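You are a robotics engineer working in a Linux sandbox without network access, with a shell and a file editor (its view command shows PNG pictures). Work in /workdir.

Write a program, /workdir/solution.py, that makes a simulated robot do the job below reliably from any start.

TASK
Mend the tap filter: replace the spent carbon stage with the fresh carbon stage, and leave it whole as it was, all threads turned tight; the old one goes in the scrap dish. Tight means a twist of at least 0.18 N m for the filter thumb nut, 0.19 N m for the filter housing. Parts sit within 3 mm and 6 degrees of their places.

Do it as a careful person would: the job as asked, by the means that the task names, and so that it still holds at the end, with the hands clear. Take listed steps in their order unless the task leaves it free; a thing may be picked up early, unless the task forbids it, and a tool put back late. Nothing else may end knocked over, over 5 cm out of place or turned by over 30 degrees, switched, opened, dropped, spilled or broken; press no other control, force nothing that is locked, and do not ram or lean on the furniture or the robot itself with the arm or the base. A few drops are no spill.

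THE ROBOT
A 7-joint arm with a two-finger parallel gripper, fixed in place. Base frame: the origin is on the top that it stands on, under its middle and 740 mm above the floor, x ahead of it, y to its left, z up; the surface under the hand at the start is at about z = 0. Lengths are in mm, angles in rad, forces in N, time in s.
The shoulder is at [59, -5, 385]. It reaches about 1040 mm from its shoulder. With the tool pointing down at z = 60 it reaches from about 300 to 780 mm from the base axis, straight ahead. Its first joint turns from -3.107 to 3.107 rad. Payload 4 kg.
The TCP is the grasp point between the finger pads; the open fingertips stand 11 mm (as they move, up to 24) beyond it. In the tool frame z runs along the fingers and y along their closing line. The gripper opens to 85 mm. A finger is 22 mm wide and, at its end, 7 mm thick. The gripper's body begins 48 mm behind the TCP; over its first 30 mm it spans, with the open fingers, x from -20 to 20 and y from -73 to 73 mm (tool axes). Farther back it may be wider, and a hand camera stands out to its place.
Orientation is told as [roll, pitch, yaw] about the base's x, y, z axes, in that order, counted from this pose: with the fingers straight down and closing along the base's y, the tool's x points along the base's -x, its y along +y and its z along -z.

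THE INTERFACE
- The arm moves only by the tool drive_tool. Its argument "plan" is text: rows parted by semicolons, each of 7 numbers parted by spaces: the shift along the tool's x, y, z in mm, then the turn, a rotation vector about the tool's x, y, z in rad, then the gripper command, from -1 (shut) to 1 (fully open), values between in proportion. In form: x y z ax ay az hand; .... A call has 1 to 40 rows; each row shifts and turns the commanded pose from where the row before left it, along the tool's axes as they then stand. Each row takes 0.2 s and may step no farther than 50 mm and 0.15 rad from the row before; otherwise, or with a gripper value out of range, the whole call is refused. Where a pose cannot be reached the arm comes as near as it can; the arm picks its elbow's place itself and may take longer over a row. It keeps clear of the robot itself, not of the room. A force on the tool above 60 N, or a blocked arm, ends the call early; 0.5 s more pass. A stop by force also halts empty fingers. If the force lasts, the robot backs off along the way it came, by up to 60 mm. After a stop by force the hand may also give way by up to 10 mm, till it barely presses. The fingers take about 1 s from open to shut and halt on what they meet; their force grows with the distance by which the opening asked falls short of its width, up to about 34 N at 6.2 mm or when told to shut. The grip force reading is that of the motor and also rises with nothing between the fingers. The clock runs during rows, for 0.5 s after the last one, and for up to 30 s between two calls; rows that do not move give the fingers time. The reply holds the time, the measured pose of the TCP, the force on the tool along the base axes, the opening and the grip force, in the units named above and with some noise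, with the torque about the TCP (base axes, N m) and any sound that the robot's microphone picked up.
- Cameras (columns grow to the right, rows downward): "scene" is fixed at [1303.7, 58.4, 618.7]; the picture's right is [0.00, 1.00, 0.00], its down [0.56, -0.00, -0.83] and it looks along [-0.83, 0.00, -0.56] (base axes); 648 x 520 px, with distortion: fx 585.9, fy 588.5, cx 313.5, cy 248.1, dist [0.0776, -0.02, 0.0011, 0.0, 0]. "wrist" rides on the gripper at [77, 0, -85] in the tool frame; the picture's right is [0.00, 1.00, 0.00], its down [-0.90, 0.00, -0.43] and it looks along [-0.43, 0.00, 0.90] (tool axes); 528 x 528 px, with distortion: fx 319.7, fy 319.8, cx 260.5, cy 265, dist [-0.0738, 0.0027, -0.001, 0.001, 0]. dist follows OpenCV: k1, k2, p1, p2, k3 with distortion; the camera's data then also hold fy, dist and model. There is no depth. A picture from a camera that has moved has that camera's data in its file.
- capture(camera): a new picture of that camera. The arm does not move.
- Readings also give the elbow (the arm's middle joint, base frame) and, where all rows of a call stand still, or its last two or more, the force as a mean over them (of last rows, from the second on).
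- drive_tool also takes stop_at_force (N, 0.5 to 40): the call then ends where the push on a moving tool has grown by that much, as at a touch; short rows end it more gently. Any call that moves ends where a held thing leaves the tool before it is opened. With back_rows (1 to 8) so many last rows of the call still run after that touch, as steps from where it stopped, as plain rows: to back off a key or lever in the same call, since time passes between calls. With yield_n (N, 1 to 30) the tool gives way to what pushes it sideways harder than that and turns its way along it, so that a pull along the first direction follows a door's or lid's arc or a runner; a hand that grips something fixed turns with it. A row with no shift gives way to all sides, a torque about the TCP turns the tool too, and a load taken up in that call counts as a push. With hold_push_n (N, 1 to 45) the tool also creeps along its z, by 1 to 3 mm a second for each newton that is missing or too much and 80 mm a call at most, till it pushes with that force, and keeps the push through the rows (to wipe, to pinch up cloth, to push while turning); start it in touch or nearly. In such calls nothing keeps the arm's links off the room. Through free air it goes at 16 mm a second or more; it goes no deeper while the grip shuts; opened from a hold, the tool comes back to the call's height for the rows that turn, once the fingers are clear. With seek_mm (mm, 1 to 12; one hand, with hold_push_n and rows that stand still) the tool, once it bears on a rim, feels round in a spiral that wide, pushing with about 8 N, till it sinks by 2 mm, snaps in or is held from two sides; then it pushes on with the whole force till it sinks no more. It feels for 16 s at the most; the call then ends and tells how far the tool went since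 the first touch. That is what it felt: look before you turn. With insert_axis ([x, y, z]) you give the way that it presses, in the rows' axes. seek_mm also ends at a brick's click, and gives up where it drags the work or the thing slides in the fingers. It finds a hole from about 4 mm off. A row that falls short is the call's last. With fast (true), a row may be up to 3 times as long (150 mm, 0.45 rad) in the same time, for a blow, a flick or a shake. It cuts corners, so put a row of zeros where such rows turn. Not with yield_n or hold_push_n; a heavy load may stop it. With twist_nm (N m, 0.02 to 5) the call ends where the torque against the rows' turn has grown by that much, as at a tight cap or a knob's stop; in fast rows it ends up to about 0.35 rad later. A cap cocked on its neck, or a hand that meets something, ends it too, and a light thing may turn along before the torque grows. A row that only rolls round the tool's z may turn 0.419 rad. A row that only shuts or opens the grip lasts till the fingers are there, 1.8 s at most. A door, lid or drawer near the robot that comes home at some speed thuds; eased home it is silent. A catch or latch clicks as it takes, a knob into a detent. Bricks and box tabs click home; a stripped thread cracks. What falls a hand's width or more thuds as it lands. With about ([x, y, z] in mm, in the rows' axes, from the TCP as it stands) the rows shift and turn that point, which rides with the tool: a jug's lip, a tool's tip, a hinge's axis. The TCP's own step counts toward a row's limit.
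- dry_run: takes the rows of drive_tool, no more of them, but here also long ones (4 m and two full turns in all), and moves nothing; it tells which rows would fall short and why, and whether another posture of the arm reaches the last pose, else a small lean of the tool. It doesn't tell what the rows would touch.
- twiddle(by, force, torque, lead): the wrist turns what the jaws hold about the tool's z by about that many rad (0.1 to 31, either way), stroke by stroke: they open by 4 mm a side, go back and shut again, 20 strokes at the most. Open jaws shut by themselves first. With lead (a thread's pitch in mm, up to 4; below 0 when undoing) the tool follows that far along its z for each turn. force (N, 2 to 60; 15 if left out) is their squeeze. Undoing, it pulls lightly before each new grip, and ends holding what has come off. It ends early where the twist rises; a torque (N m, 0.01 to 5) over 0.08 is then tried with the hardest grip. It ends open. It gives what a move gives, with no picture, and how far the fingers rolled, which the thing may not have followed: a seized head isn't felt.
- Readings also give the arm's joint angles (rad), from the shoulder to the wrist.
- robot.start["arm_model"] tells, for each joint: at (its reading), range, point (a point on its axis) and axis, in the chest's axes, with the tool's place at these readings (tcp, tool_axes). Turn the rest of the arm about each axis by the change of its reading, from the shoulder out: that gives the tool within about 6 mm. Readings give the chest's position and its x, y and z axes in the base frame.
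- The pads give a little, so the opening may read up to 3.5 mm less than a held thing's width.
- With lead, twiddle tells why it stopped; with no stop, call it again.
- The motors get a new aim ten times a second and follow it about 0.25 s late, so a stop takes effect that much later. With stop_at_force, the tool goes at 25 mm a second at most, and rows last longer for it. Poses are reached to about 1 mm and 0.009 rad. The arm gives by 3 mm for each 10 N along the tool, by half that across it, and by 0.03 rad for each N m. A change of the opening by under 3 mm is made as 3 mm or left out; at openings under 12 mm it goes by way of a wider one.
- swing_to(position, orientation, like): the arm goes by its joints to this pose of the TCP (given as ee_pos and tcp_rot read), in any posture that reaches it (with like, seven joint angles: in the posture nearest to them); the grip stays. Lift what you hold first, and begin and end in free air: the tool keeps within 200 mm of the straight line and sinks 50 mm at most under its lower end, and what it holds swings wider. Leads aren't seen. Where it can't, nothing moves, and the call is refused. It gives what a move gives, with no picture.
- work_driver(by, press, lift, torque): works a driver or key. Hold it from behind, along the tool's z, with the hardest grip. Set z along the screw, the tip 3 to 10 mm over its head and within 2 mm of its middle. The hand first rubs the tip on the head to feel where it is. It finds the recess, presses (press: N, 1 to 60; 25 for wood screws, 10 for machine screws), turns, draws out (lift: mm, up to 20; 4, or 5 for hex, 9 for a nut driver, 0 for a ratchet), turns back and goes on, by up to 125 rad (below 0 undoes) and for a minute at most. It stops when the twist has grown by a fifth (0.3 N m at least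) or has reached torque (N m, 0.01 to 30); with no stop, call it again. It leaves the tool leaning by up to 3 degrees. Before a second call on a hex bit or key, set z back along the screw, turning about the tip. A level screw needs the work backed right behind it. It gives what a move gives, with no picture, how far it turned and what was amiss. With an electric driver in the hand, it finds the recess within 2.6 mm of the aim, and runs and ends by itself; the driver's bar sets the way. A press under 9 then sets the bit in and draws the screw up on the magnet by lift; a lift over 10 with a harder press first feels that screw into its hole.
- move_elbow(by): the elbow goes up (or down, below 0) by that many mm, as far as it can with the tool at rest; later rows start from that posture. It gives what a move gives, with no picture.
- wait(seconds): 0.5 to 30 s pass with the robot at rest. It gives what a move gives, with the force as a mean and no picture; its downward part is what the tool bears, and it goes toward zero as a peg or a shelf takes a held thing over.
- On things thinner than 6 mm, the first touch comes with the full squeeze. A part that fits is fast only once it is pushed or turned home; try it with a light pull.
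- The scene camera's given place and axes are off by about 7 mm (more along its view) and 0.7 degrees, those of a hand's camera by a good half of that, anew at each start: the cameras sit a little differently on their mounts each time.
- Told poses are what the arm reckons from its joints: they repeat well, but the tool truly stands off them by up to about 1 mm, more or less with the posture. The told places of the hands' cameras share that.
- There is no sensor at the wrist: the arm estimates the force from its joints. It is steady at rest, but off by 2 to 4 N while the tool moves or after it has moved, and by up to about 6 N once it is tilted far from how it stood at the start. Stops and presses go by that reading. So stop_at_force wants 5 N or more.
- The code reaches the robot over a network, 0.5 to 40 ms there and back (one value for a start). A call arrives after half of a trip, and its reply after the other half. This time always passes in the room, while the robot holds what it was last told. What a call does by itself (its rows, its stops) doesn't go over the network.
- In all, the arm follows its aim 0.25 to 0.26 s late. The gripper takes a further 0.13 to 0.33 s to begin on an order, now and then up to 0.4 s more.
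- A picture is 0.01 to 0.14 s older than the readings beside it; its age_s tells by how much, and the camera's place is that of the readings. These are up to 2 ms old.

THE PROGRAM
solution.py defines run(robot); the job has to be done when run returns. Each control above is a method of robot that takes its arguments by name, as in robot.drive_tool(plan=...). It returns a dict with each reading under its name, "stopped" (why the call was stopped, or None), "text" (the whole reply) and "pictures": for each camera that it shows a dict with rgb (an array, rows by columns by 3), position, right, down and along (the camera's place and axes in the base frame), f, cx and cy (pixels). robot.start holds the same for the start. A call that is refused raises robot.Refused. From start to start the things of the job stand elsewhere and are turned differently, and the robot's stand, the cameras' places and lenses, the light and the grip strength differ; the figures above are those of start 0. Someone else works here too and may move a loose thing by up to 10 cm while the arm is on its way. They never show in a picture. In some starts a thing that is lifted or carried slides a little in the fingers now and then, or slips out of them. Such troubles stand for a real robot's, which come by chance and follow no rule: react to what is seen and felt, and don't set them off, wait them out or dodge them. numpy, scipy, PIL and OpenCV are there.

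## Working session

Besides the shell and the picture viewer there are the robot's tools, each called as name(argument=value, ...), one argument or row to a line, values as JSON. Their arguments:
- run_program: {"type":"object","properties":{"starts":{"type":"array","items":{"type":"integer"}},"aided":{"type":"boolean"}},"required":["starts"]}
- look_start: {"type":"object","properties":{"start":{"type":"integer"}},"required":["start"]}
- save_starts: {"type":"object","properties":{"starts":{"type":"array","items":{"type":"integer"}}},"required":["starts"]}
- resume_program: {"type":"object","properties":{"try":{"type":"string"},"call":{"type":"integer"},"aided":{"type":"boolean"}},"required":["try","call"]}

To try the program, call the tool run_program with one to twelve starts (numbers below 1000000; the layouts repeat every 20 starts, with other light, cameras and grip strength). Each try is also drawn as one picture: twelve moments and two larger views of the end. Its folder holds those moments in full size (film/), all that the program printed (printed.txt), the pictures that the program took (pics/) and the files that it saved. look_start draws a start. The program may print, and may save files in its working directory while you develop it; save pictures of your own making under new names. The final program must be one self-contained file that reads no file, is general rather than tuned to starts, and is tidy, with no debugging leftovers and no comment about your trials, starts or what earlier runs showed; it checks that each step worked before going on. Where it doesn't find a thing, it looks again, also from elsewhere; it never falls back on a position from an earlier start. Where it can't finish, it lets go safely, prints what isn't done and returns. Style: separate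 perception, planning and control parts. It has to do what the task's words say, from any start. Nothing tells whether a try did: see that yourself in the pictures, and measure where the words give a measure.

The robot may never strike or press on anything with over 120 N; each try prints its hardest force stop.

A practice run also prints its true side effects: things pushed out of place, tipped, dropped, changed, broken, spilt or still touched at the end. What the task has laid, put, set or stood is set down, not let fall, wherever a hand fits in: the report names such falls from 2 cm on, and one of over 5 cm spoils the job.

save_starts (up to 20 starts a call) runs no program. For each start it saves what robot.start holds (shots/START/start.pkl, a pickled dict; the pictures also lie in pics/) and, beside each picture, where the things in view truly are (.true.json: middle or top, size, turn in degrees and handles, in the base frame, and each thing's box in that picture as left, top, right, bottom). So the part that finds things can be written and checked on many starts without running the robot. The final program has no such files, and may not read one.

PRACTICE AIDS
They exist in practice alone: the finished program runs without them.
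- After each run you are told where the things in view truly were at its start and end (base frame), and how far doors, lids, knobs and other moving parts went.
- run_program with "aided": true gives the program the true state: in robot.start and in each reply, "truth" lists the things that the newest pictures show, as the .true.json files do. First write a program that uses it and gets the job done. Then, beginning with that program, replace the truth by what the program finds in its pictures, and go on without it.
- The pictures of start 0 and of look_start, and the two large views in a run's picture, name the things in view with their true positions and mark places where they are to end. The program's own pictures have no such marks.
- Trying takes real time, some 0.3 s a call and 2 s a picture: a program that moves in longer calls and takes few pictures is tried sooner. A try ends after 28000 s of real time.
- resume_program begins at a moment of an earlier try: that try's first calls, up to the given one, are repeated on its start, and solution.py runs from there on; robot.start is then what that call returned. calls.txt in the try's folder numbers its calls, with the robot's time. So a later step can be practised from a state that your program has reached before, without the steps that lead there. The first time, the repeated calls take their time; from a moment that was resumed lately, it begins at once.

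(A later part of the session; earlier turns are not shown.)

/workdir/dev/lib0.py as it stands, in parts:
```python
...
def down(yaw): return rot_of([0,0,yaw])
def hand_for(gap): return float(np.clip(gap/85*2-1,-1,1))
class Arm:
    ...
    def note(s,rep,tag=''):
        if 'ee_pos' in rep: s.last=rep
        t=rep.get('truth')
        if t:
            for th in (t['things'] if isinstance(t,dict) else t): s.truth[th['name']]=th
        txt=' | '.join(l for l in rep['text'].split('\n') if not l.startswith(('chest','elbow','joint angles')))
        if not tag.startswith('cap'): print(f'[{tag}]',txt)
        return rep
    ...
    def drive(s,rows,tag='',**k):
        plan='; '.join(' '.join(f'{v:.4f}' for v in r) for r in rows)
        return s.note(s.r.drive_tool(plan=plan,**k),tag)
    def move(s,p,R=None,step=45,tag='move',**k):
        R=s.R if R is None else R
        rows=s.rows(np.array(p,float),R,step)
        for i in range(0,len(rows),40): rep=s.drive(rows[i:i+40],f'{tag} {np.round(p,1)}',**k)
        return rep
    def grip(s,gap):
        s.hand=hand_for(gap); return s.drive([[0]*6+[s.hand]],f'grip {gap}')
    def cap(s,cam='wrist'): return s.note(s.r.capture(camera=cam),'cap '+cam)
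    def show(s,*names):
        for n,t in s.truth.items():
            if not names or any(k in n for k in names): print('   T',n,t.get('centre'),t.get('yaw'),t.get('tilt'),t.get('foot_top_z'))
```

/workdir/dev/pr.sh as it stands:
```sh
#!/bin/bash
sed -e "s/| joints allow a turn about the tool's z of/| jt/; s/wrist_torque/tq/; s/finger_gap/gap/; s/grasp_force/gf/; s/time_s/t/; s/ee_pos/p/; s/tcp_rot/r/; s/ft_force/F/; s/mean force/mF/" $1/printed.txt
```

```bash
cd /workdir; dev/pr.sh runs/006_start0 | sed -e 's/| tq.*| gap/| gap/; s/| gf[^|]*//; s/| jt[^|]*//; s/| mF[^|]*//' | cut -c1-190
```

```text
[start] taken
[move [495. 160. 170.]] t: 389.7 | p: [494.3, 159.0, 170.1] | r: [0.0, -0.005, 0.878] | F: [-1.0, -1.4, -0.8] | gap: 47.7 
   T spent carbon stage [495.0, 160.0, 159.0] -48.0 1 [147.0, 171.0]
[move [758 174 170]] t: 392.1 | p: [758.3, 175.4, 168.6] | r: [0.003, 0.005, 0.202] | F: [-0.1, 0.3, -0.7] | gap: 47.7 
[0.15, 1.408, -1.124, 0.264, 1.096, 1.621, 2.957]
[move [758 174  50]] t: 393.4 | p: [758.4, 173.4, 50.1] | r: [-0.004, -0.002, 0.201] | F: [-0.6, -0.7, -1.1] | gap: 47.7 
[move [758 174  15]] t: 396.0 | p: [758.5, 173.8, 27.8] | r: [-0.004, -0.002, 0.201] | F: [-0.2, -0.9, 0.4] | gap: 47.7 | stopped in row 11: the force on the tool changed by as much as was a
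   T spent carbon stage [760.0, 174.0, 17.0] -87.0 0 [5.0, 29.0]
[grip 60] t: 397.2 | p: [758.5, 173.8, 27.7] | r: [-0.004, -0.002, 0.201] | F: [0.0, -0.6, -0.6] | gap: 60.5 
[move [758 174 170]] t: 398.5 | p: [758.0, 174.8, 169.9] | r: [-0.004, -0.004, 0.201] | F: [0.1, -0.5, -0.5] | gap: 60.5 
[move [672  -2 170]] t: 400.2 | p: [671.4, -2.2, 170.7] | r: [0.002, -0.006, 0.002] | F: [-1.5, -0.9, 0.0] | gap: 60.5 
[grip 70] t: 401.5 | p: [671.8, -2.3, 169.8] | r: [0.0, 0.003, 0.0] | F: [0.1, -0.1, -1.5] | gap: 70.4 
[move [672  -2  70]] t: 402.6 | p: [672.8, -2.4, 70.8] | r: [-0.002, 0.003, 0.0] | F: [-0.5, 0.2, 1.6] | gap: 70.4 
[servo [672.  -2.  26.]] t: 404.1 | p: [672.7, -1.9, 25.9] | r: [0.0, 0.0, 0.0] | F: [-0.2, -0.6, 0.1] | gap: 70.4 
[servo [672.  -2.  26.]] t: 404.9 | p: [671.7, -2.5, 26.6] | r: [-0.002, 0.0, 0.0] | F: [-0.8, -1.4, 0.7] | gap: 70.4 
[servo [672.  -2.  26.]] t: 406.3 | p: [671.9, -1.8, 24.9] | r: [-0.002, 0.0, 0.0] | F: [-0.8, -0.8, 0.2] | gap: 70.4 
[servo [672.  -2.  26.]] t: 407.0 | p: [671.8, -1.8, 25.6] | r: [0.009, 0.0, 0.0] | F: [-0.7, 0.9, 1.4] | gap: 70.4 
[grip 0] t: 409.1 | p: [671.8, -1.8, 26.4] | r: [0.009, 0.002, 0.0] | F: [-0.3, 0.1, 0.3] | gap: 48.0 
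[move [672  -2 170]] t: 411.6 | p: [671.7, -1.5, 170.5] | r: [0.009, 0.0, 0.0] | F: [-0.8, -1.2, -0.9] | gap: 48.0 
[move [495. 160. 170.]] t: 413.6 | p: [494.5, 159.6, 169.6] | r: [-0.005, 0.003, 0.883] | F: [-0.2, -0.5, 0.1] | gap: 48.0 
[-0.323, 1.129, -1.306, 1.745, 1.164, 1.262, 2.728]
[servo [495. 160. 145.]] t: 414.3 | p: [494.8, 160.1, 144.3] | r: [0.002, -0.005, 0.881] | F: [-0.8, 0.3, 0.3] | gap: 48.0 
[servo [495. 160. 145.]] t: 415.0 | p: [494.6, 160.1, 145.1] | r: [-0.004, 0.002, 0.882] | F: [-0.3, -0.6, 0.6] | gap: 48.0 
[servo [495. 160. 145.]] t: 415.8 | p: [495.8, 160.2, 145.1] | r: [0.006, 0.001, 0.876] | F: [-0.8, -0.2, -0.3] | gap: 48.0 
[servo [495. 160. 145.]] t: 416.5 | p: [495.3, 159.5, 145.0] | r: [0.004, 0.001, 0.876] | F: [0.8, -1.3, -0.2] | gap: 48.0 
   T fresh carbon stage [495.0, 160.0, 130.0] -51.0 0 [118.0, 143.0]
[move [495. 160.  65.]] t: 421.1 | p: [494.7, 159.8, 75.0] | r: [-0.005, 0.001, 0.883] | F: [-1.2, -0.5, 0.9] | gap: 48.0 | stopped in row 20: the force on the tool changed by as much as was
   T filter foot [514.0, 173.0, 62.0] -48.0 0 [0.0, 125.0]
   T fresh carbon stage [495.0, 160.0, 60.0] -50.0 1 [48.0, 73.0]
[grip 66] t: 422.3 | p: [494.7, 159.8, 74.9] | r: [-0.005, 0.001, 0.883] | F: [-1.2, -0.4, 0.3] | gap: 65.7 
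[move [495. 160. 170.]] t: 423.6 | p: [495.6, 159.8, 170.6] | r: [0.0, 0.001, 0.883] | F: [-1.0, -0.4, -0.8] | gap: 65.7 
[move [390  61 170]] t: 424.9 | p: [389.3, 60.5, 169.0] | r: [-0.002, -0.003, 0.876] | F: [0.7, -1.4, -0.2] | gap: 65.7 
[servo [390.  61.  26.]] t: 426.3 | p: [389.1, 61.6, 25.7] | r: [0.002, 0.002, 0.876] | F: [-0.6, 0.1, -0.6] | gap: 65.7 
[servo [390.  61.  26.]] t: 427.1 | p: [390.3, 61.8, 25.7] | r: [0.0, 0.0, 0.885] | F: [0.5, 0.4, -0.6] | gap: 65.7 
[servo [390.  61.  26.]] t: 427.8 | p: [390.4, 60.2, 26.0] | r: [0.0, 0.0, 0.876] | F: [-0.2, -0.6, -0.2] | gap: 65.7 
[servo [390.  61.  26.]] t: 428.5 | p: [390.2, 61.4, 25.8] | r: [0.0, 0.001, 0.885] | F: [0.1, -1.5, -0.1] | gap: 65.7 
[grip 0] t: 430.5 | p: [390.2, 61.3, 26.0] | r: [0.0, 0.001, 0.885] | F: [0.0, -1.5, 0.0] | gap: 47.7 
[move [390  61 170]] t: 433.1 | p: [389.6, 60.7, 171.3] | r: [-0.002, -0.002, 0.876] | F: [0.3, -0.4, -0.7] | gap: 47.7 
[move [495. 160. 170.]] t: 434.4 | p: [495.1, 160.8, 168.6] | r: [0.006, 0.005, 0.887] | F: [-1.1, -0.9, 0.2] | gap: 47.7 
[servo [497. 160. 145.]] t: 435.1 | p: [496.7, 159.8, 144.6] | r: [-0.002, -0.002, 0.878] | F: [-0.3, -0.5, -0.3] | gap: 47.7 
[servo [497. 160. 145.]] t: 435.8 | p: [496.8, 159.8, 145.1] | r: [-0.004, -0.002, 0.878] | F: [-0.3, -0.5, -0.1] | gap: 47.7 
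[servo [497. 160. 145.]] t: 436.5 | p: [496.8, 159.8, 145.1] | r: [-0.004, -0.002, 0.878] | F: [-0.3, -0.6, -0.2] | gap: 47.7 
[servo [497. 160. 145.]] t: 437.2 | p: [497.6, 160.2, 145.1] | r: [0.005, 0.004, 0.876] | F: [-0.7, -0.9, -1.2] | gap: 47.7 
   T sediment stage [497.0, 160.0, 131.0] -48.0 0 [119.0, 143.0]
[move [497. 160.  90.]] t: 439.6 | p: [496.5, 160.3, 118.7] | r: [0.005, 0.004, 0.887] | F: [-1.9, -2.5, -1.8] | gap: 47.7 | stopped in row 9: the force on the tool changed by as much as was
   T filter foot [514.0, 173.0, 62.0] -48.0 0 [0.0, 125.0]
   T sediment stage [496.0, 160.0, 105.0] -48.0 0 [92.0, 117.0]
[grip 66] t: 440.8 | p: [497.3, 160.4, 119.7] | r: [-0.002, -0.002, 0.887] | F: [-0.7, -1.3, 0.1] | gap: 66.3 
[move [495. 160. 170.]] t: 441.7 | p: [495.5, 160.0, 170.4] | r: [0.003, 0.0, 0.878] | F: [-0.8, -0.7, -1.5] | gap: 66.3 
   T filter foot [514.0, 173.0, 62.0] -48.0 0 [0.0, 125.0]
   T sediment stage [495.0, 160.0, 84.0] -50.0 0 [72.0, 96.0]
[move [560  41 170]] t: 443.0 | p: [559.4, 40.3, 169.0] | r: [0.007, 0.003, 0.496] | F: [0.3, -0.2, 0.7] | gap: 66.3 
[grip 55] t: 444.1 | p: [559.4, 40.2, 168.8] | r: [0.007, 0.003, 0.496] | F: [-0.2, 0.4, 0.5] | gap: 55.5 
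[move [560  41  50]] t: 445.3 | p: [560.4, 41.6, 49.5] | r: [-0.002, 0.002, 0.503] | F: [-0.7, -0.7, 0.9] | gap: 55.5 
[servo [560.  41.  25.]] t: 446.0 | p: [560.8, 40.3, 32.0] | r: [-0.003, 0.023, 0.503] | F: [-1.1, -1.7, 13.4] | gap: 55.5 
[servo [560.  41.  25.]] t: 446.7 | p: [560.2, 40.1, 31.9] | r: [0.003, 0.023, 0.499] | F: [-2.1, -4.4, 25.0] | gap: 55.5 
[servo [560.  41.  25.]] t: 447.4 | p: [560.6, 42.2, 31.9] | r: [0.005, 0.023, 0.508] | F: [-1.6, -5.8, 36.9] | gap: 55.5 
[servo [560.  41.  25.]] t: 448.4 | p: [562.2, 41.5, 32.3] | r: [-0.002, 0.019, 0.506] | F: [-3.4, -4.9, 46.8] | gap: 55.5 
[grip 0] t: 449.7 | p: [562.9, 42.3, 32.8] | r: [-0.004, 0.014, 0.506] | F: [-2.5, -4.7, 49.8] | gap: 31.6 
[move [560  41 170]] t: 452.2 | p: [546.6, 34.5, 141.1] | r: [-0.002, -0.086, 0.485] | F: [-0.4, -0.7, 0.3] | gap: 31.6 
[move [495. 160. 170.]] t: 453.5 | p: [494.7, 161.0, 170.5] | r: [-0.005, 0.002, 0.88] | F: [0.1, 0.0, -0.4] | gap: 31.6 
[servo [495. 160. 142.]] t: 454.3 | p: [495.1, 159.2, 141.7] | r: [0.002, -0.005, 0.878] | F: [-1.4, -1.0, 0.5] | gap: 31.6 
[servo [495. 160. 142.]] t: 455.0 | p: [494.6, 160.8, 141.8] | r: [0.004, -0.004, 0.88] | F: [-1.1, -1.1, -0.2] | gap: 31.6 
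[servo [495. 160. 142.]] t: 455.7 | p: [494.6, 159.7, 141.8] | r: [-0.002, 0.004, 0.877] | F: [-0.1, 0.1, 0.0] | gap: 31.6 
[servo [495. 160. 142.]] t: 456.4 | p: [495.7, 159.7, 141.4] | r: [-0.002, 0.003, 0.887] | F: [-0.3, -0.3, -1.8] | gap: 31.6 
   T filter thumb nut [493.0, 157.0, 116.0] -18.0 1 [109.0, 124.0]
[move [495. 160. 115.]] t: 457.6 | p: [495.7, 159.7, 141.1] | r: [-0.002, 0.003, 0.887] | F: [-1.2, -1.3, -0.4] | gap: 31.6 | stopped in row 3: the force on the tool changed by as much as wa
   T filter foot [514.0, 173.0, 62.0] -48.0 0 [0.0, 125.0]
   T filter thumb nut [493.0, 157.0, 116.0] -18.0 1 [108.0, 123.0]
```

```bash
cd /workdir; grep -n "44[0-3]\.[0-9] s" runs/006_start0/calls.txt; cat > dev/fk.py <<'E'
import numpy as np, pickle
from scipy.spatial.transform import Rotation as Rot
def fk(m,q,chest=np.array([0,0,384.7])):
    R=np.eye(3); t=np.zeros(3); pts=[]
    for a,p,d in zip(m['axis'],m['point'],np.array(q)-m['at']):
        p=np.array(p); pts.append(R@p+t+chest)
        a=np.array(a)/np.linalg.norm(a); Rj=Rot.from_rotvec(a*d).as_matrix()
        t=t+R@(p-Rj@p); R=R@Rj
    return R@np.array(m['tcp'])+t+chest, R@np.array(m['tool_axes']).T, np.array(pts)
if __name__=='__main__':
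    m=pickle.load(open('shots/0/start.pkl','rb'))['arm_model']
    np.set_printoptions(precision=3,suppress=True)
    for q in ([0,0,0,0,0,0,0],[0,.6,0,1.6,0,np.pi-2.2,0],[0,.6,0,1.6,0,np.pi-2.2,1.57],[0.15, 1.408, -1.124, 0.264, 1.096, 1.621, 2.957],[-0.323, 1.129, -1.306, 1.745, 1.164, 1.262, 2.728]):
        p,R,pts=fk(m,q); print(q,p,Rot.from_matrix(R@np.diag([-1,1,-1])).as_euler('xyz'),pts[3])
    for s in range(20):
        st=pickle.load(open(f'shots/{s}/start.pkl','rb')); print(s,st['joint angles'],st['chest position'],st['elbow'])
E
python3 dev/fk.py
```

```text
136:136 440.8 s drive_tool
137:137 441.7 s drive_tool
138:138 441.7 s capture
139:139 443.0 s drive_tool
[0, 0, 0, 0, 0, 0, 0] [  59.981    1.444 1429.387] [-3.142 -0.     0.   ] [ 59.983  -5.381 805.502]
[0, 0.6, 0, 1.6, 0, 0.9415926535897929, 0] [551.753   1.47  237.58 ] [-0.     0.     3.142] [297.599  -5.387 732.044]
[0, 0.6, 0, 1.6, 0, 0.9415926535897929, 1.57] [551.769   1.369 237.58 ] [ 0.     0.    -1.572] [297.599  -5.387 732.044]
[0.15, 1.408, -1.124, 0.264, 1.096, 1.621, 2.957] [758.542 175.059 169.026] [0.002 0.005 0.203] [471.057  53.008 458.57 ]
[-0.323, 1.129, -1.306, 1.745, 1.164, 1.262, 2.728] [494.632 159.747 169.739] [-0.005  0.001  0.884] [ 415.089 -129.498  570.167]
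0 [-0.215, 0.387, -0.775, 1.689, 0.29, 1.183, 2.508] [0.1, -0.1, 384.7] [209.9, -40.2, 775.9]
1 [0.408, 0.244, -0.333, 1.806, 0.089, 1.105, 2.37] [-0.2, 0.1, 384.7] [154.0, 34.0, 793.9]
2 [0.379, 0.614, 0.908, 1.543, -0.503, 1.232, -2.531] [-0.0, -0.1, 384.9] [291.9, 84.0, 726.0]
3 [0.609, 0.478, -0.147, 1.34, 0.07, 1.326, 2.386] [0.1, 0.1, 384.7] [221.1, 106.0, 759.1]
4 [0.047, 0.532, 0.682, 1.62, -0.363, 1.119, -2.414] [-0.1, 0.0, 384.8] [276.9, 4.1, 745.0]
5 [1.159, 0.548, -0.129, 1.566, 0.079, 1.031, 1.831] [0.0, 0.1, 384.8] [152.9, 198.2, 744.0]
6 [0.845, 0.34, -0.129, 1.752, 0.051, 1.051, 2.149] [-0.1, 0.1, 384.8] [157.0, 100.9, 782.0]
7 [0.391, 0.616, 0.911, 1.543, -0.504, 1.232, -2.539] [0.0, 0.0, 384.8] [291.0, 86.9, 725.0]
8 [0.103, 0.574, 0.733, 1.538, -0.403, 1.185, -2.44] [0.1, 0.0, 384.8] [292.1, 17.1, 735.9]
9 [0.719, 0.792, 1.415, 1.478, -0.78, 1.527, -2.466] [-0.1, -0.1, 384.9] [296.0, 192.0, 676.0]
10 [0.723, 0.586, -0.157, 1.499, 0.099, 1.066, 2.239] [-0.1, 0.1, 384.9] [236.9, 149.2, 736.0]
11 [-0.74, 0.449, 0.093, 1.763, -0.051, 0.932, -2.288] [-0.1, 0.1, 384.8] [191.8, -128.0, 763.9]
12 [0.955, 0.333, -0.079, 1.648, 0.028, 1.159, 2.101] [0.0, -0.2, 384.7] [143.9, 109.1, 781.9]
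13 [0.592, 0.483, -0.164, 1.358, 0.079, 1.307, 2.384] [-0.1, -0.0, 384.8] [224.0, 104.0, 758.2]
14 [0.145, 0.588, -0.553, 1.466, 0.321, 1.178, 2.395] [-0.1, 0.1, 384.7] [289.3, 27.1, 737.1]
15 [-1.754, 0.433, 0.103, 1.504, -0.045, 1.206, -1.279] [0.1, -0.0, 384.8] [21.9, -173.0, 765.9]
16 [-1.213, 0.318, 0.073, 1.655, -0.026, 1.171, -1.848] [-0.2, 0.1, 384.7] [101.0, -124.9, 784.0]
17 [0.463, 0.508, -0.279, 1.414, 0.141, 1.239, 2.386] [-0.1, 0.1, 384.9] [243.9, 86.0, 753.0]
18 [1.127, 0.37, -0.113, 1.635, 0.044, 1.141, 1.89] [0.1, 0.1, 384.7] [129.9, 134.0, 776.9]
19 [-1.1, 0.555, 0.216, 1.401, -0.122, 1.199, -1.812] [0.1, -0.1, 384.8] [156.1, -201.0, 741.9]
```

```bash
cd /workdir; python3 - <<'E'
s=open('dev/lib0.py').read()
s=s.replace("""        txt=' | '.join(l for l in rep['text'].split('\\n') if not l.startswith(('chest','elbow','joint angles')))""","""        txt=' | '.join(l[:110] for l in rep['text'].split('\\n') if not l.startswith(('chest','elbow','joint','grasp_f','mean f')))
        if 'joint angles' in rep: txt+=f" | j3,7 {rep['joint angles'][2]:.2f} {rep['joint angles'][6]:.2f}"
        for x,y in (('wrist_torque','tq'),('finger_gap','gap'),('time_s','t'),('ee_pos','p'),('tcp_rot','r'),('ft_force','F')): txt=txt.replace(x,y)""")
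open('dev/lib0.py','w').write(s)
E
cat > dev/e5.py <<'E'
def roll(a,ang,dz=0,**k):
    n=math.ceil(abs(ang)/0.415)
    return a.drive([[0,0,dz/n,0,0,ang/n,a.hand]]*n,f'roll {ang}',**k)
def run(robot):
    a=Arm(robot); a.hand=hand_for(55); a.grip(55)
    c=np.array([495.,160])
    a.move([*c,260],step=45)
    a.note(robot.swing_to(position=[560,41,220],orientation=[0,0,-1.9],like=[0.08,.6,0,1.6,0,.94,1.16]),'swing')
    R3=down(-1.9)
    a.move([560,41,60],R3); a.move([560,41,25.],R3,step=8); a.grip(0); a.cap()
    a.move([560,41,170],R3,step=15); R=down(-0.7); a.move([*c,170],R); a.move([*c,142.],R); a.cap(); a.show('nut')
    a.move([*c,115],R,step=2,stop_at_force=5); a.cap(); a.show('nut','foot')
    for i in range(3):
        roll(a,1.4,hold_push_n=5); a.show('nut')
    a.cap(); a.grip(44); a.show('nut'); roll(a,-4.2); a.grip(0)
    for k in range(8):
        rep=roll(a,4.2,hold_push_n=4,twist_nm=0.15); a.show('nut','foot')
        if rep['stopped']: break
        a.grip(44); roll(a,-4.2); a.grip(0)
    a.cap()
E
cat dev/lib0.py dev/e5.py > solution.py
```

```text
(no output)
```

resume_program(
  try="runs/006_start0",
  call=137,
  aided=true,
)

```text
start 0: the program ran to its end; ended at 508 s after 30 calls; force stops 0; side effects: filter nut is still touched; picture: runs/007_start0/film.png
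truly, at the start (base frame, mm): filter foot middle [514.0, 173.0, 62.0], turned -48.0 degrees; mineral stage middle [495.0, 160.0, 36.0], turned -48.0 degrees; fresh carbon stage middle [672.0, -2.0, 12.0], turned -101.0 degrees; sediment stage middle [495.0, 160.0, 84.0], turned -48.0 degrees; filter thumb nut middle [495.0, 160.0, 103.0], turned -48.0 degrees; filter housing middle [495.0, 160.0, 83.0], turned -48.0 degrees; spent carbon stage middle [495.0, 160.0, 60.0], turned -48.0 degrees; filter scrap top [758.0, 174.0, 5.0], turned -36.0 degrees; leaflet middle [577.0, 444.0, 133.0], turned 9.0 degrees
truly, at the end (base frame, mm): filter foot middle [515.0, 173.0, 62.0], turned -48.0 degrees; mineral stage middle [495.0, 160.0, 36.0], turned -48.0 degrees; fresh carbon stage middle [495.0, 160.0, 60.0], turned -51.0 degrees; sediment stage middle [495.0, 161.0, 84.0], turned -45.0 degrees; filter thumb nut middle [495.0, 160.0, 108.0], turned -104.0 degrees; filter housing middle [469.0, -2.0, 59.0], turned 73.0 degrees; spent carbon stage middle [760.0, 175.0, 17.0], turned -83.0 degrees; filter scrap top [758.0, 174.0, 5.0], turned -36.0 degrees; scrap dish middle [758.0, 174.0, 13.0], turned -36.0 degrees; leaflet middle [577.0, 444.0, 133.0], turned 9.0 degrees
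 [0.06, -0.11, 0.07] | gap: 31.6 | j3,7 0.77 -1.40
   T filter thumb nut [495.0, 160.0, 110.0] 147.0 0 [103.0, 118.0]
[grip 44] t: 471.1 | p: [495.7, 160.9, 127.2] | r: [-0.007, -0.005, 1.381] | F: [-0.2, 0.0, 0.4] | tq: [0.08, -0.14, 0.05] | gap: 44.3 | j3,7 0.77 -1.40
   T filter thumb nut [495.0, 160.0, 110.0] 147.0 0 [103.0, 118.0]
[roll -4.2] t: 474.8 | p: [495.8, 159.4, 124.4] | r: [0.002, -0.002, -0.697] | F: [-0.2, -0.9, -0.1] | tq: [0.1, -0.12, 0.02] | gap: 44.3 | j3,7 -0.54 1.55
[grip 0] t: 476.1 | p: [496.7, 159.7, 125.3] | r: [0.004, -0.004, -0.697] | F: [0.7, -0.3, 0.6] | tq: [0.26, -0.13, 0.01] | gap: 31.6 | j3,7 -0.54 1.55
[roll 4.2] t: 482.9 | p: [496.0, 161.5, 124.6] | r: [-0.005, -0.004, 1.383] | F: [-0.6, 2.2, 0.9] | tq: [0.07, -0.2, -0.12] | gap: 31.3 | j3,7 0.55 -1.57
   T filter foot [515.0, 173.0, 62.0] -48.0 0 [0.0, 125.0]
   T filter thumb nut [495.0, 160.0, 109.0] -95.0 0 [102.0, 117.0]
[grip 44] t: 484.1 | p: [495.8, 159.4, 123.2] | r: [-0.004, -0.004, 1.383] | F: [0.2, -1.8, 0.1] | tq: [0.23, 0.04, 0.0] | gap: 44.0 | j3,7 0.55 -1.56
[roll -4.2] t: 487.7 | p: [496.8, 159.7, 123.4] | r: [0.005, -0.002, -0.697] | F: [-0.2, -2.2, -0.1] | tq: [0.22, -0.12, -0.03] | gap: 44.0 | j3,7 -0.87 1.30
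[grip 0] t: 489.0 | p: [496.5, 159.6, 123.5] | r: [0.009, -0.003, -0.698] | F: [1.7, -2.1, -0.7] | tq: [0.39, -0.28, 0.11] | gap: 31.3 | j3,7 -0.86 1.30
[roll 4.2] t: 495.8 | p: [495.9, 161.3, 122.7] | r: [-0.004, -0.007, 1.382] | F: [-2.9, 1.8, 4.2] | tq: [0.09, -0.64, -0.02] | gap: 31.3 | j3,7 0.24 -1.84
   T filter foot [515.0, 173.0, 62.0] -48.0 0 [0.0, 125.0]
   T filter thumb nut [495.0, 160.0, 108.0] 22.0 0 [101.0, 116.0]
[grip 44] t: 497.4 | p: [495.8, 161.3, 122.6] | r: [-0.003, -0.005, 1.381] | F: [-2.3, -1.3, 0.5] | tq: [0.14, -0.48, -0.07] | gap: 44.0 | j3,7 0.24 -1.85
[roll -4.2] t: 501.3 | p: [495.9, 159.1, 121.1] | r: [0.004, 0.0, -0.696] | F: [0.0, -0.8, -0.5] | tq: [0.2, 0.0, 0.02] | gap: 44.0 | j3,7 -1.10 1.17
[grip 0] t: 502.6 | p: [496.4, 159.9, 120.6] | r: [0.005, 0.0, -0.701] | F: [1.7, 1.2, 0.0] | tq: [0.01, 0.03, 0.02] | gap: 30.7 | j3,7 -1.10 1.16
[roll 4.2] t: 507.5 | p: [495.1, 160.4, 120.4] | r: [0.0, 0.002, -2.897] | F: [0.4, -0.1, 0.2] | tq: [0.15, -0.08, -0.03] | gap: 30.7 | stopped in row 6: the torque grew by the amount asked; the commanded pose is now the measured one | j3,7 -0.60 -0.71
   T filter foot [515.0, 173.0, 62.0] -48.0 0 [0.0, 125.0]
   T filter thumb nut [495.0, 160.0, 108.0] -104.0 0 [100.0, 115.0]
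```

```bash
cd /workdir; cat runs/007_start0/printed.txt | cut -c1-250
```

```text
[start] t: 441.6 | p: [495.1, 160.0, 170.7] | r: [0.002, 0.002, 0.88] | F: [-1.1, -1.2, 0.9] | tq: [0.16, -0.24, -0.07] | gap: 66.0 | j3,7 -1.28 2.74
[grip 55] t: 442.7 | p: [495.0, 160.1, 170.5] | r: [0.002, 0.002, 0.88] | F: [-1.1, -1.3, 0.9] | tq: [0.17, -0.24, -0.06] | gap: 55.2 | j3,7 -1.28 2.74
[move [495. 160. 260.]] t: 443.8 | p: [495.7, 159.7, 259.7] | r: [0.005, 0.0, 0.879] | F: [-1.2, -0.8, -0.2] | tq: [0.11, -0.26, 0.03] | gap: 55.2 | j3,7 -1.41 2.83
[swing] t: 449.2 | p: [560.0, 41.1, 220.0] | r: [0.002, -0.004, -1.897] | F: [-0.6, 0.6, -0.5] | tq: [-0.14, -0.14, -0.01] | gap: 55.2 | j3,7 0.02 1.17
[move [560  41  60]] t: 450.6 | p: [560.8, 41.6, 60.0] | r: [0.0, 0.005, -1.904] | F: [0.9, -1.0, -0.7] | tq: [0.17, -0.05, -0.04] | gap: 55.2 | j3,7 -0.00 1.16
[move [560.  41.  25.]] t: 452.1 | p: [558.8, 40.3, 24.8] | r: [0.0, -0.002, -1.899] | F: [-0.4, -0.4, 1.0] | tq: [-0.06, -0.05, 0.08] | gap: 55.2 | j3,7 -0.00 1.16
[grip 0] t: 453.6 | p: [558.8, 40.3, 25.0] | r: [0.0, -0.002, -1.899] | F: [-0.2, -0.4, 1.1] | tq: [-0.06, -0.01, 0.09] | gap: 31.6 | j3,7 -0.00 1.16
[move [560  41 170]] t: 456.2 | p: [560.7, 41.2, 170.2] | r: [0.0, -0.002, -1.899] | F: [-0.9, 0.2, -1.3] | tq: [0.0, -0.25, 0.02] | gap: 31.6 | j3,7 0.00 1.16
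[move [495. 160. 170.]] t: 458.5 | p: [494.9, 160.3, 170.5] | r: [-0.002, 0.002, -0.7] | F: [-0.8, -1.2, -0.6] | tq: [0.11, -0.07, 0.07] | gap: 31.6 | j3,7 -0.30 1.84
[move [495. 160. 142.]] t: 459.2 | p: [494.4, 160.7, 141.7] | r: [0.002, 0.004, -0.7] | F: [-1.4, -0.9, -0.3] | tq: [0.26, -0.31, 0.01] | gap: 31.6 | j3,7 -0.29 1.82
   T filter thumb nut [494.0, 161.0, 124.0] 28.0 1 [116.0, 132.0]
[move [495. 160. 115.]] t: 461.5 | p: [496.3, 160.1, 128.3] | r: [0.004, 0.004, -0.702] | F: [0.9, -0.2, 1.0] | tq: [-0.03, 0.08, 0.06] | gap: 31.6 | stopped in row 9: the force on the tool changed by as much as was asked; the commanded pose now lies
   T filter foot [515.0, 173.0, 62.0] -48.0 0 [0.0, 125.0]
   T filter thumb nut [495.0, 160.0, 111.0] 28.0 0 [103.0, 118.0]
[roll 1.4] t: 464.2 | p: [495.4, 159.9, 128.0] | r: [0.003, 0.003, -2.103] | F: [-3.0, -1.0, 4.0] | tq: [0.1, -0.26, 0.01] | gap: 31.6 | j3,7 0.08 0.77
   T filter thumb nut [495.0, 160.0, 111.0] -52.0 0 [103.0, 118.0]
[roll 1.4] t: 466.8 | p: [495.2, 160.4, 127.6] | r: [-0.005, -0.002, 2.786] | F: [-2.5, 0.9, 4.7] | tq: [0.13, 0.02, 0.05] | gap: 31.6 | j3,7 0.43 -0.27
   T filter thumb nut [495.0, 160.0, 110.0] -133.0 0 [103.0, 118.0]
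[roll 1.4] t: 469.6 | p: [495.7, 160.9, 127.3] | r: [-0.007, -0.007, 1.38] | F: [-2.5, 0.8, 6.7] | tq: [0.06, -0.11, 0.07] | gap: 31.6 | j3,7 0.77 -1.40
   T filter thumb nut [495.0, 160.0, 110.0] 147.0 0 [103.0, 118.0]
[grip 44] t: 471.1 | p: [495.7, 160.9, 127.2] | r: [-0.007, -0.005, 1.381] | F: [-0.2, 0.0, 0.4] | tq: [0.08, -0.14, 0.05] | gap: 44.3 | j3,7 0.77 -1.40
   T filter thumb nut [495.0, 160.0, 110.0] 147.0 0 [103.0, 118.0]
[roll -4.2] t: 474.8 | p: [495.8, 159.4, 124.4] | r: [0.002, -0.002, -0.697] | F: [-0.2, -0.9, -0.1] | tq: [0.1, -0.12, 0.02] | gap: 44.3 | j3,7 -0.54 1.55
[grip 0] t: 476.1 | p: [496.7, 159.7, 125.3] | r: [0.004, -0.004, -0.697] | F: [0.7, -0.3, 0.6] | tq: [0.26, -0.13, 0.01] | gap: 31.6 | j3,7 -0.54 1.55
[roll 4.2] t: 482.9 | p: [496.0, 161.5, 124.6] | r: [-0.005, -0.004, 1.383] | F: [-0.6, 2.2, 0.9] | tq: [0.07, -0.2, -0.12] | gap: 31.3 | j3,7 0.55 -1.57
   T filter foot [515.0, 173.0, 62.0] -48.0 0 [0.0, 125.0]
   T filter thumb nut [495.0, 160.0, 109.0] -95.0 0 [102.0, 117.0]
[grip 44] t: 484.1 | p: [495.8, 159.4, 123.2] | r: [-0.004, -0.004, 1.383] | F: [0.2, -1.8, 0.1] | tq: [0.23, 0.04, 0.0] | gap: 44.0 | j3,7 0.55 -1.56
[roll -4.2] t: 487.7 | p: [496.8, 159.7, 123.4] | r: [0.005, -0.002, -0.697] | F: [-0.2, -2.2, -0.1] | tq: [0.22, -0.12, -0.03] | gap: 44.0 | j3,7 -0.87 1.30
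[grip 0] t: 489.0 | p: [496.5, 159.6, 123.5] | r: [0.009, -0.003, -0.698] | F: [1.7, -2.1, -0.7] | tq: [0.39, -0.28, 0.11] | gap: 31.3 | j3,7 -0.86 1.30
[roll 4.2] t: 495.8 | p: [495.9, 161.3, 122.7] | r: [-0.004, -0.007, 1.382] | F: [-2.9, 1.8, 4.2] | tq: [0.09, -0.64, -0.02] | gap: 31.3 | j3,7 0.24 -1.84
   T filter foot [515.0, 173.0, 62.0] -48.0 0 [0.0, 125.0]
   T filter thumb nut [495.0, 160.0, 108.0] 22.0 0 [101.0, 116.0]
[grip 44] t: 497.4 | p: [495.8, 161.3, 122.6] | r: [-0.003, -0.005, 1.381] | F: [-2.3, -1.3, 0.5] | tq: [0.14, -0.48, -0.07] | gap: 44.0 | j3,7 0.24 -1.85
[roll -4.2] t: 501.3 | p: [495.9, 159.1, 121.1] | r: [0.004, 0.0, -0.696] | F: [0.0, -0.8, -0.5] | tq: [0.2, 0.0, 0.02] | gap: 44.0 | j3,7 -1.10 1.17
[grip 0] t: 502.6 | p: [496.4, 159.9, 120.6] | r: [0.005, 0.0, -0.701] | F: [1.7, 1.2, 0.0] | tq: [0.01, 0.03, 0.02] | gap: 30.7 | j3,7 -1.10 1.16
[roll 4.2] t: 507.5 | p: [495.1, 160.4, 120.4] | r: [0.0, 0.002, -2.897] | F: [0.4, -0.1, 0.2] | tq: [0.15, -0.08, -0.03] | gap: 30.7 | stopped in row 6: the torque grew by the amount asked; the commanded pose is now the measured one | j3,7 -0.60 -0.
   T filter foot [515.0, 173.0, 62.0] -48.0 0 [0.0, 125.0]
   T filter thumb nut [495.0, 160.0, 108.0] -104.0 0 [100.0, 115.0]
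```

```bash
cd /workdir; tail -3 runs/007_start0/calls.txt; cat > dev/e6.py <<'E'
def roll(a,ang,dz=0,step=0.415,**k):
    n=math.ceil(abs(ang)/step)
    return a.drive([[0,0,dz/n,0,0,ang/n,a.hand]]*n,f'roll {ang}',**k)
def yaws(a): print('      yaw', {n[:12]:(t['yaw'],t['centre']) for n,t in a.truth.items() if any(k in n for k in('nut','foot','sedi'))})
def run(robot):
    a=Arm(robot); a.grip(46)
    c=np.array([495.,160])
    a.move([*c,220],step=45)
    a.note(robot.swing_to(position=[*c,220],orientation=[0,0,0.31-np.pi],like=[0.31,.6,0,1.6,0,.94,0]),'swing')
    R=down(0.31-np.pi)
    a.move([*c,150],R); a.move([*c,125.5],R,step=8)
    for i in range(4):
        rep=a.note(robot.twiddle(by=31,force=20,lead=1.25,torque=0.25),'twiddle'); print(rep['stopped'],rep['joint angles']); yaws(a)
        if rep['stopped']: break
    a.cap(); a.grip(0)
    for i in range(12):
        roll(a,0.04); yaws(a)
E
cat dev/lib0.py dev/e6.py > solution.py
```

```text
165 502.6 s drive_tool
166 507.5 s drive_tool
167 507.6 s capture
```

resume_program(
  try="runs/007_start0",
  call=167,
  aided=true,
)

```text
start 0: the program ran to its end; ended at 663 s after 21 calls; force stops 0; side effects: filter nut is still touched; picture: runs/008_start0/film.png
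truly, at the start (base frame, mm): filter foot middle [514.0, 173.0, 62.0], turned -48.0 degrees; mineral stage middle [495.0, 160.0, 36.0], turned -48.0 degrees; fresh carbon stage middle [672.0, -2.0, 12.0], turned -101.0 degrees; sediment stage middle [495.0, 160.0, 84.0], turned -48.0 degrees; filter thumb nut middle [495.0, 160.0, 103.0], turned -48.0 degrees; filter housing middle [495.0, 160.0, 83.0], turned -48.0 degrees; spent carbon stage middle [495.0, 160.0, 60.0], turned -48.0 degrees; filter scrap top [758.0, 174.0, 5.0], turned -36.0 degrees; leaflet middle [577.0, 444.0, 133.0], turned 9.0 degrees
truly, at the end (base frame, mm): filter foot middle [514.0, 173.0, 62.0], turned -49.0 degrees; mineral stage middle [495.0, 160.0, 36.0], turned -48.0 degrees; fresh carbon stage middle [495.0, 160.0, 60.0], turned -51.0 degrees; sediment stage middle [495.0, 161.0, 84.0], turned -45.0 degrees; filter thumb nut middle [495.0, 160.0, 103.0], turned -5.0 degrees; filter housing middle [469.0, -2.0, 59.0], turned 73.0 degrees; spent carbon stage middle [760.0, 175.0, 17.0], turned -83.0 degrees; filter scrap top [758.0, 174.0, 5.0], turned -36.0 degrees; scrap dish middle [758.0, 174.0, 13.0], turned -36.0 degrees; leaflet middle [577.0, 444.0, 133.0], turned 9.0 degrees
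0, 84.0]), 'filter thumb': (4.0, [495.0, 160.0, 103.0])}
[roll 0.04] t: 658.4 | p: [496.1, 161.0, 120.4] | r: [-0.005, -0.012, 1.063] | F: [-0.8, -1.4, 0.3] | tq: [0.19, 0.0, 0.35] | gap: 30.7 | j3,7 0.56 -1.85
      yaw {'filter foot': (-48.0, [514.0, 173.0, 62.0]), 'sediment sta': (-45.0, [495.0, 161.0, 84.0]), 'filter thumb': (2.0, [495.0, 160.0, 103.0])}
[roll 0.04] t: 659.1 | p: [496.2, 161.1, 120.4] | r: [-0.003, -0.012, 1.025] | F: [0.2, -2.0, -0.7] | tq: [0.23, -0.25, 0.32] | gap: 31.3 | j3,7 0.57 -1.88
      yaw {'filter foot': (-48.0, [514.0, 173.0, 62.0]), 'sediment sta': (-45.0, [495.0, 161.0, 84.0]), 'filter thumb': (1.0, [495.0, 160.0, 103.0])}
[roll 0.04] t: 659.9 | p: [496.3, 161.1, 120.4] | r: [-0.002, -0.014, 0.983] | F: [-1.3, -0.2, 0.6] | tq: [-0.01, -0.24, 0.46] | gap: 31.3 | j3,7 0.58 -1.91
      yaw {'filter foot': (-48.0, [514.0, 173.0, 62.0]), 'sediment sta': (-45.0, [495.0, 161.0, 84.0]), 'filter thumb': (-1.0, [495.0, 160.0, 103.0])}
[roll 0.04] t: 660.6 | p: [496.3, 161.1, 120.3] | r: [-0.002, -0.014, 0.944] | F: [-0.1, -1.6, 0.6] | tq: [0.19, -0.01, 0.59] | gap: 31.3 | j3,7 0.59 -1.94
      yaw {'filter foot': (-48.0, [514.0, 173.0, 62.0]), 'sediment sta': (-45.0, [495.0, 161.0, 84.0]), 'filter thumb': (-3.0, [495.0, 160.0, 103.0])}
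[roll 0.04] t: 661.3 | p: [496.4, 161.2, 120.3] | r: [0.0, -0.016, 0.908] | F: [-1.0, -1.9, 0.0] | tq: [0.52, -0.03, 0.41] | gap: 31.3 | j3,7 0.60 -1.97
      yaw {'filter foot': (-48.0, [514.0, 173.0, 62.0]), 'sediment sta': (-45.0, [495.0, 161.0, 84.0]), 'filter thumb': (-4.0, [495.0, 160.0, 103.0])}
[roll 0.04] t: 662.0 | p: [496.5, 161.3, 120.2] | r: [0.0, -0.016, 0.862] | F: [-0.4, -0.9, 0.2] | tq: [0.27, -0.05, 0.3] | gap: 31.6 | j3,7 0.61 -2.00
      yaw {'filter foot': (-49.0, [514.0, 173.0, 62.0]), 'sediment sta': (-45.0, [495.0, 161.0, 84.0]), 'filter thumb': (-4.0, [495.0, 160.0, 103.0])}
[roll 0.04] t: 662.8 | p: [496.2, 160.9, 120.2] | r: [-0.001, -0.019, 0.82] | F: [3.2, -2.1, -0.4] | tq: [0.11, 0.17, 0.36] | gap: 31.6 | j3,7 0.62 -2.03
      yaw {'filter foot': (-49.0, [514.0, 173.0, 62.0]), 'sediment sta': (-45.0, [495.0, 161.0, 84.0]), 'filter thumb': (-4.0, [495.0, 160.0, 103.0])}
[roll 0.04] t: 663.5 | p: [496.2, 160.9, 120.1] | r: [-0.002, -0.019, 0.784] | F: [1.7, -1.6, 0.6] | tq: [0.18, -0.01, 0.44] | gap: 31.6 | j3,7 0.63 -2.06
      yaw {'filter foot': (-49.0, [514.0, 173.0, 62.0]), 'sediment sta': (-45.0, [495.0, 161.0, 84.0]), 'filter thumb': (-5.0, [495.0, 160.0, 103.0])}
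```

```bash
cd /workdir; cat runs/008_start0/printed.txt | cut -c1-290
```

```text
[start] taken | j3,7 -1.66 2.38
[grip 46] t: 505.9 | p: [495.0, 160.1, 121.9] | r: [-0.003, -0.001, 0.677] | F: [-0.5, -0.6, -0.6] | tq: [-0.02, -0.22, 0.0] | gap: 46.5 | j3,7 -1.66 2.38
[move [495. 160. 220.]] t: 507.0 | p: [494.4, 159.5, 219.8] | r: [-0.005, -0.001, 0.677] | F: [0.1, -1.1, 0.0] | tq: [0.14, -0.04, 0.12] | gap: 46.5 | j3,7 -1.74 2.42
[swing] t: 514.9 | p: [495.4, 159.5, 220.4] | r: [-0.002, -0.004, -2.832] | F: [-0.4, 0.8, -1.1] | tq: [-0.06, -0.24, 0.14] | gap: 46.5 | j3,7 -0.09 -0.09
[move [495. 160. 150.]] t: 515.9 | p: [495.3, 160.2, 149.2] | r: [0.0, 0.005, -2.833] | F: [1.3, -1.2, 0.7] | tq: [0.21, 0.15, 0.05] | gap: 46.5 | j3,7 -0.07 -0.11
[move [495.  160.  125.5]] t: 517.1 | p: [494.6, 160.0, 125.8] | r: [-0.002, -0.003, -2.833] | F: [-0.1, -0.5, 0.0] | tq: [0.01, -0.03, -0.07] | gap: 46.5 | j3,7 -0.07 -0.11
[twiddle] t: 583.4 | p: [495.7, 160.1, 123.1] | r: [0.009, -0.002, -0.22] | F: [-0.3, -0.1, 0.3] | tq: [0.11, -0.11, -0.01] | gap: 45.9 | fingers rolled: 16.232 | strokes: 6 | j3,7 0.87 -2.92
None [0.881, 0.908, 0.866, 1.82, -0.918, 0.867, -2.92]
      yaw {'filter foot': (-48.0, [514.0, 173.0, 62.0]), 'sediment sta': (-45.0, [495.0, 161.0, 84.0]), 'filter thumb': (-12.0, [495.0, 160.0, 106.0])}
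[twiddle] t: 653.5 | p: [495.9, 161.0, 120.4] | r: [-0.009, -0.014, 1.25] | F: [-1.5, -0.5, -1.6] | tq: [0.06, -0.27, 0.09] | gap: 46.8 | fingers rolled: 11.903 | strokes: 6 | stopped: the twist at the wrist rose to the torque asked for | j3,7 0.52 -1.70
the twist at the wrist rose to the torque asked for [0.684, 0.798, 0.515, 1.824, -0.614, 0.668, -1.698]
      yaw {'filter foot': (-48.0, [514.0, 173.0, 62.0]), 'sediment sta': (-45.0, [495.0, 161.0, 84.0]), 'filter thumb': (11.0, [495.0, 160.0, 103.0])}
[grip 0] t: 654.8 | p: [495.9, 160.9, 120.5] | r: [-0.009, -0.014, 1.251] | F: [-0.8, -0.4, -1.7] | tq: [0.02, -0.27, 0.14] | gap: 30.7 | j3,7 0.52 -1.70
[roll 0.04] t: 655.5 | p: [495.9, 161.0, 120.5] | r: [-0.009, -0.014, 1.222] | F: [1.4, -2.2, -0.6] | tq: [0.23, 0.05, 0.28] | gap: 30.7 | j3,7 0.52 -1.72
      yaw {'filter foot': (-48.0, [514.0, 173.0, 62.0]), 'sediment sta': (-45.0, [495.0, 161.0, 84.0]), 'filter thumb': (10.0, [495.0, 160.0, 103.0])}
[roll 0.04] t: 656.3 | p: [496.0, 161.0, 120.5] | r: [-0.007, -0.012, 1.18] | F: [0.6, -1.0, -0.4] | tq: [0.09, 0.15, 0.44] | gap: 30.7 | j3,7 0.53 -1.75
      yaw {'filter foot': (-48.0, [514.0, 173.0, 62.0]), 'sediment sta': (-45.0, [495.0, 161.0, 84.0]), 'filter thumb': (8.0, [495.0, 160.0, 103.0])}
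[roll 0.04] t: 657.0 | p: [496.0, 161.0, 120.4] | r: [-0.007, -0.012, 1.143] | F: [-0.4, -1.1, 0.5] | tq: [0.08, -0.04, 0.56] | gap: 30.7 | j3,7 0.55 -1.78
      yaw {'filter foot': (-48.0, [514.0, 173.0, 62.0]), 'sediment sta': (-45.0, [495.0, 161.0, 84.0]), 'filter thumb': (6.0, [495.0, 160.0, 103.0])}
[roll 0.04] t: 657.7 | p: [496.1, 161.0, 120.4] | r: [-0.005, -0.012, 1.099] | F: [-0.9, -0.4, 0.0] | tq: [-0.04, -0.03, 0.55] | gap: 30.7 | j3,7 0.56 -1.82
      yaw {'filter foot': (-48.0, [514.0, 173.0, 62.0]), 'sediment sta': (-45.0, [495.0, 161.0, 84.0]), 'filter thumb': (4.0, [495.0, 160.0, 103.0])}
[roll 0.04] t: 658.4 | p: [496.1, 161.0, 120.4] | r: [-0.005, -0.012, 1.063] | F: [-0.8, -1.4, 0.3] | tq: [0.19, 0.0, 0.35] | gap: 30.7 | j3,7 0.56 -1.85
      yaw {'filter foot': (-48.0, [514.0, 173.0, 62.0]), 'sediment sta': (-45.0, [495.0, 161.0, 84.0]), 'filter thumb': (2.0, [495.0, 160.0, 103.0])}
[roll 0.04] t: 659.1 | p: [496.2, 161.1, 120.4] | r: [-0.003, -0.012, 1.025] | F: [0.2, -2.0, -0.7] | tq: [0.23, -0.25, 0.32] | gap: 31.3 | j3,7 0.57 -1.88
      yaw {'filter foot': (-48.0, [514.0, 173.0, 62.0]), 'sediment sta': (-45.0, [495.0, 161.0, 84.0]), 'filter thumb': (1.0, [495.0, 160.0, 103.0])}
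[roll 0.04] t: 659.9 | p: [496.3, 161.1, 120.4] | r: [-0.002, -0.014, 0.983] | F: [-1.3, -0.2, 0.6] | tq: [-0.01, -0.24, 0.46] | gap: 31.3 | j3,7 0.58 -1.91
      yaw {'filter foot': (-48.0, [514.0, 173.0, 62.0]), 'sediment sta': (-45.0, [495.0, 161.0, 84.0]), 'filter thumb': (-1.0, [495.0, 160.0, 103.0])}
[roll 0.04] t: 660.6 | p: [496.3, 161.1, 120.3] | r: [-0.002, -0.014, 0.944] | F: [-0.1, -1.6, 0.6] | tq: [0.19, -0.01, 0.59] | gap: 31.3 | j3,7 0.59 -1.94
      yaw {'filter foot': (-48.0, [514.0, 173.0, 62.0]), 'sediment sta': (-45.0, [495.0, 161.0, 84.0]), 'filter thumb': (-3.0, [495.0, 160.0, 103.0])}
[roll 0.04] t: 661.3 | p: [496.4, 161.2, 120.3] | r: [0.0, -0.016, 0.908] | F: [-1.0, -1.9, 0.0] | tq: [0.52, -0.03, 0.41] | gap: 31.3 | j3,7 0.60 -1.97
      yaw {'filter foot': (-48.0, [514.0, 173.0, 62.0]), 'sediment sta': (-45.0, [495.0, 161.0, 84.0]), 'filter thumb': (-4.0, [495.0, 160.0, 103.0])}
[roll 0.04] t: 662.0 | p: [496.5, 161.3, 120.2] | r: [0.0, -0.016, 0.862] | F: [-0.4, -0.9, 0.2] | tq: [0.27, -0.05, 0.3] | gap: 31.6 | j3,7 0.61 -2.00
      yaw {'filter foot': (-49.0, [514.0, 173.0, 62.0]), 'sediment sta': (-45.0, [495.0, 161.0, 84.0]), 'filter thumb': (-4.0, [495.0, 160.0, 103.0])}
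[roll 0.04] t: 662.8 | p: [496.2, 160.9, 120.2] | r: [-0.001, -0.019, 0.82] | F: [3.2, -2.1, -0.4] | tq: [0.11, 0.17, 0.36] | gap: 31.6 | j3,7 0.62 -2.03
      yaw {'filter foot': (-49.0, [514.0, 173.0, 62.0]), 'sediment sta': (-45.0, [495.0, 161.0, 84.0]), 'filter thumb': (-4.0, [495.0, 160.0, 103.0])}
[roll 0.04] t: 663.5 | p: [496.2, 160.9, 120.1] | r: [-0.002, -0.019, 0.784] | F: [1.7, -1.6, 0.6] | tq: [0.18, -0.01, 0.44] | gap: 31.6 | j3,7 0.63 -2.06
      yaw {'filter foot': (-49.0, [514.0, 173.0, 62.0]), 'sediment sta': (-45.0, [495.0, 161.0, 84.0]), 'filter thumb': (-5.0, [495.0, 160.0, 103.0])}
```

```bash
cd /workdir; tail -1 runs/008_start0/calls.txt
cat > dev/e7.py <<'E'
def roll(a,ang,dz=0,step=0.415,**k):
    n=math.ceil(abs(ang)/step)
    return a.drive([[0,0,dz/n,0,0,ang/n,a.hand]]*n,f'roll {ang}',**k)
def yaws(a): print('      yaw', {n[:12]:(t['yaw'],t['tilt'],t['centre'],t['foot_top_z'][0]) for n,t in a.truth.items() if any(k in n for k in('hous','foot'))})
def run(robot):
    a=Arm(robot); a.grip(56)
    c=np.array([495.,160])
    a.move([*c,260],step=45)
    a.note(robot.move_elbow(by=200),'elbow')
    R=down(0.31-np.pi)
    a.move([469,-2,260],down(2.4)); a.move([469,-2,260],R); a.move([469,-2,160],R); a.cap(); a.move([469,-2,125],R,step=8); a.grip(0); a.cap()
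    rep=a.move([469,-2,265],R,step=15); a.cap(); yaws(a)
    a.move([c[0]+2,c[1],265],R,step=25); a.cap(); a.cap('scene'); yaws(a)
    a.move([c[0]+2,c[1],145],R,step=4,stop_at_force=6); a.cap(); yaws(a)
    if a.p[2]>162:
        a.drive([[0]*6+[-1]]*3,'seek',hold_push_n=8,seek_mm=4); yaws(a)
    if a.p[2]>162:
        a.move([c[0],c[1],145],R,step=4,stop_at_force=6); a.cap(); yaws(a)
    for i in range(3):
        roll(a,0.7,hold_push_n=5); yaws(a)
    for i in range(4):
        rep=a.note(robot.twiddle(by=31,force=20,lead=3,torque=0.3),'twiddle'); yaws(a)
        if rep['stopped']: break
    a.cap(); a.grip(0)
    for i in range(12):
        roll(a,0.04); yaws(a)
E
cat dev/lib0.py dev/e7.py > solution.py
```

```text
188 663.5 s drive_tool
```

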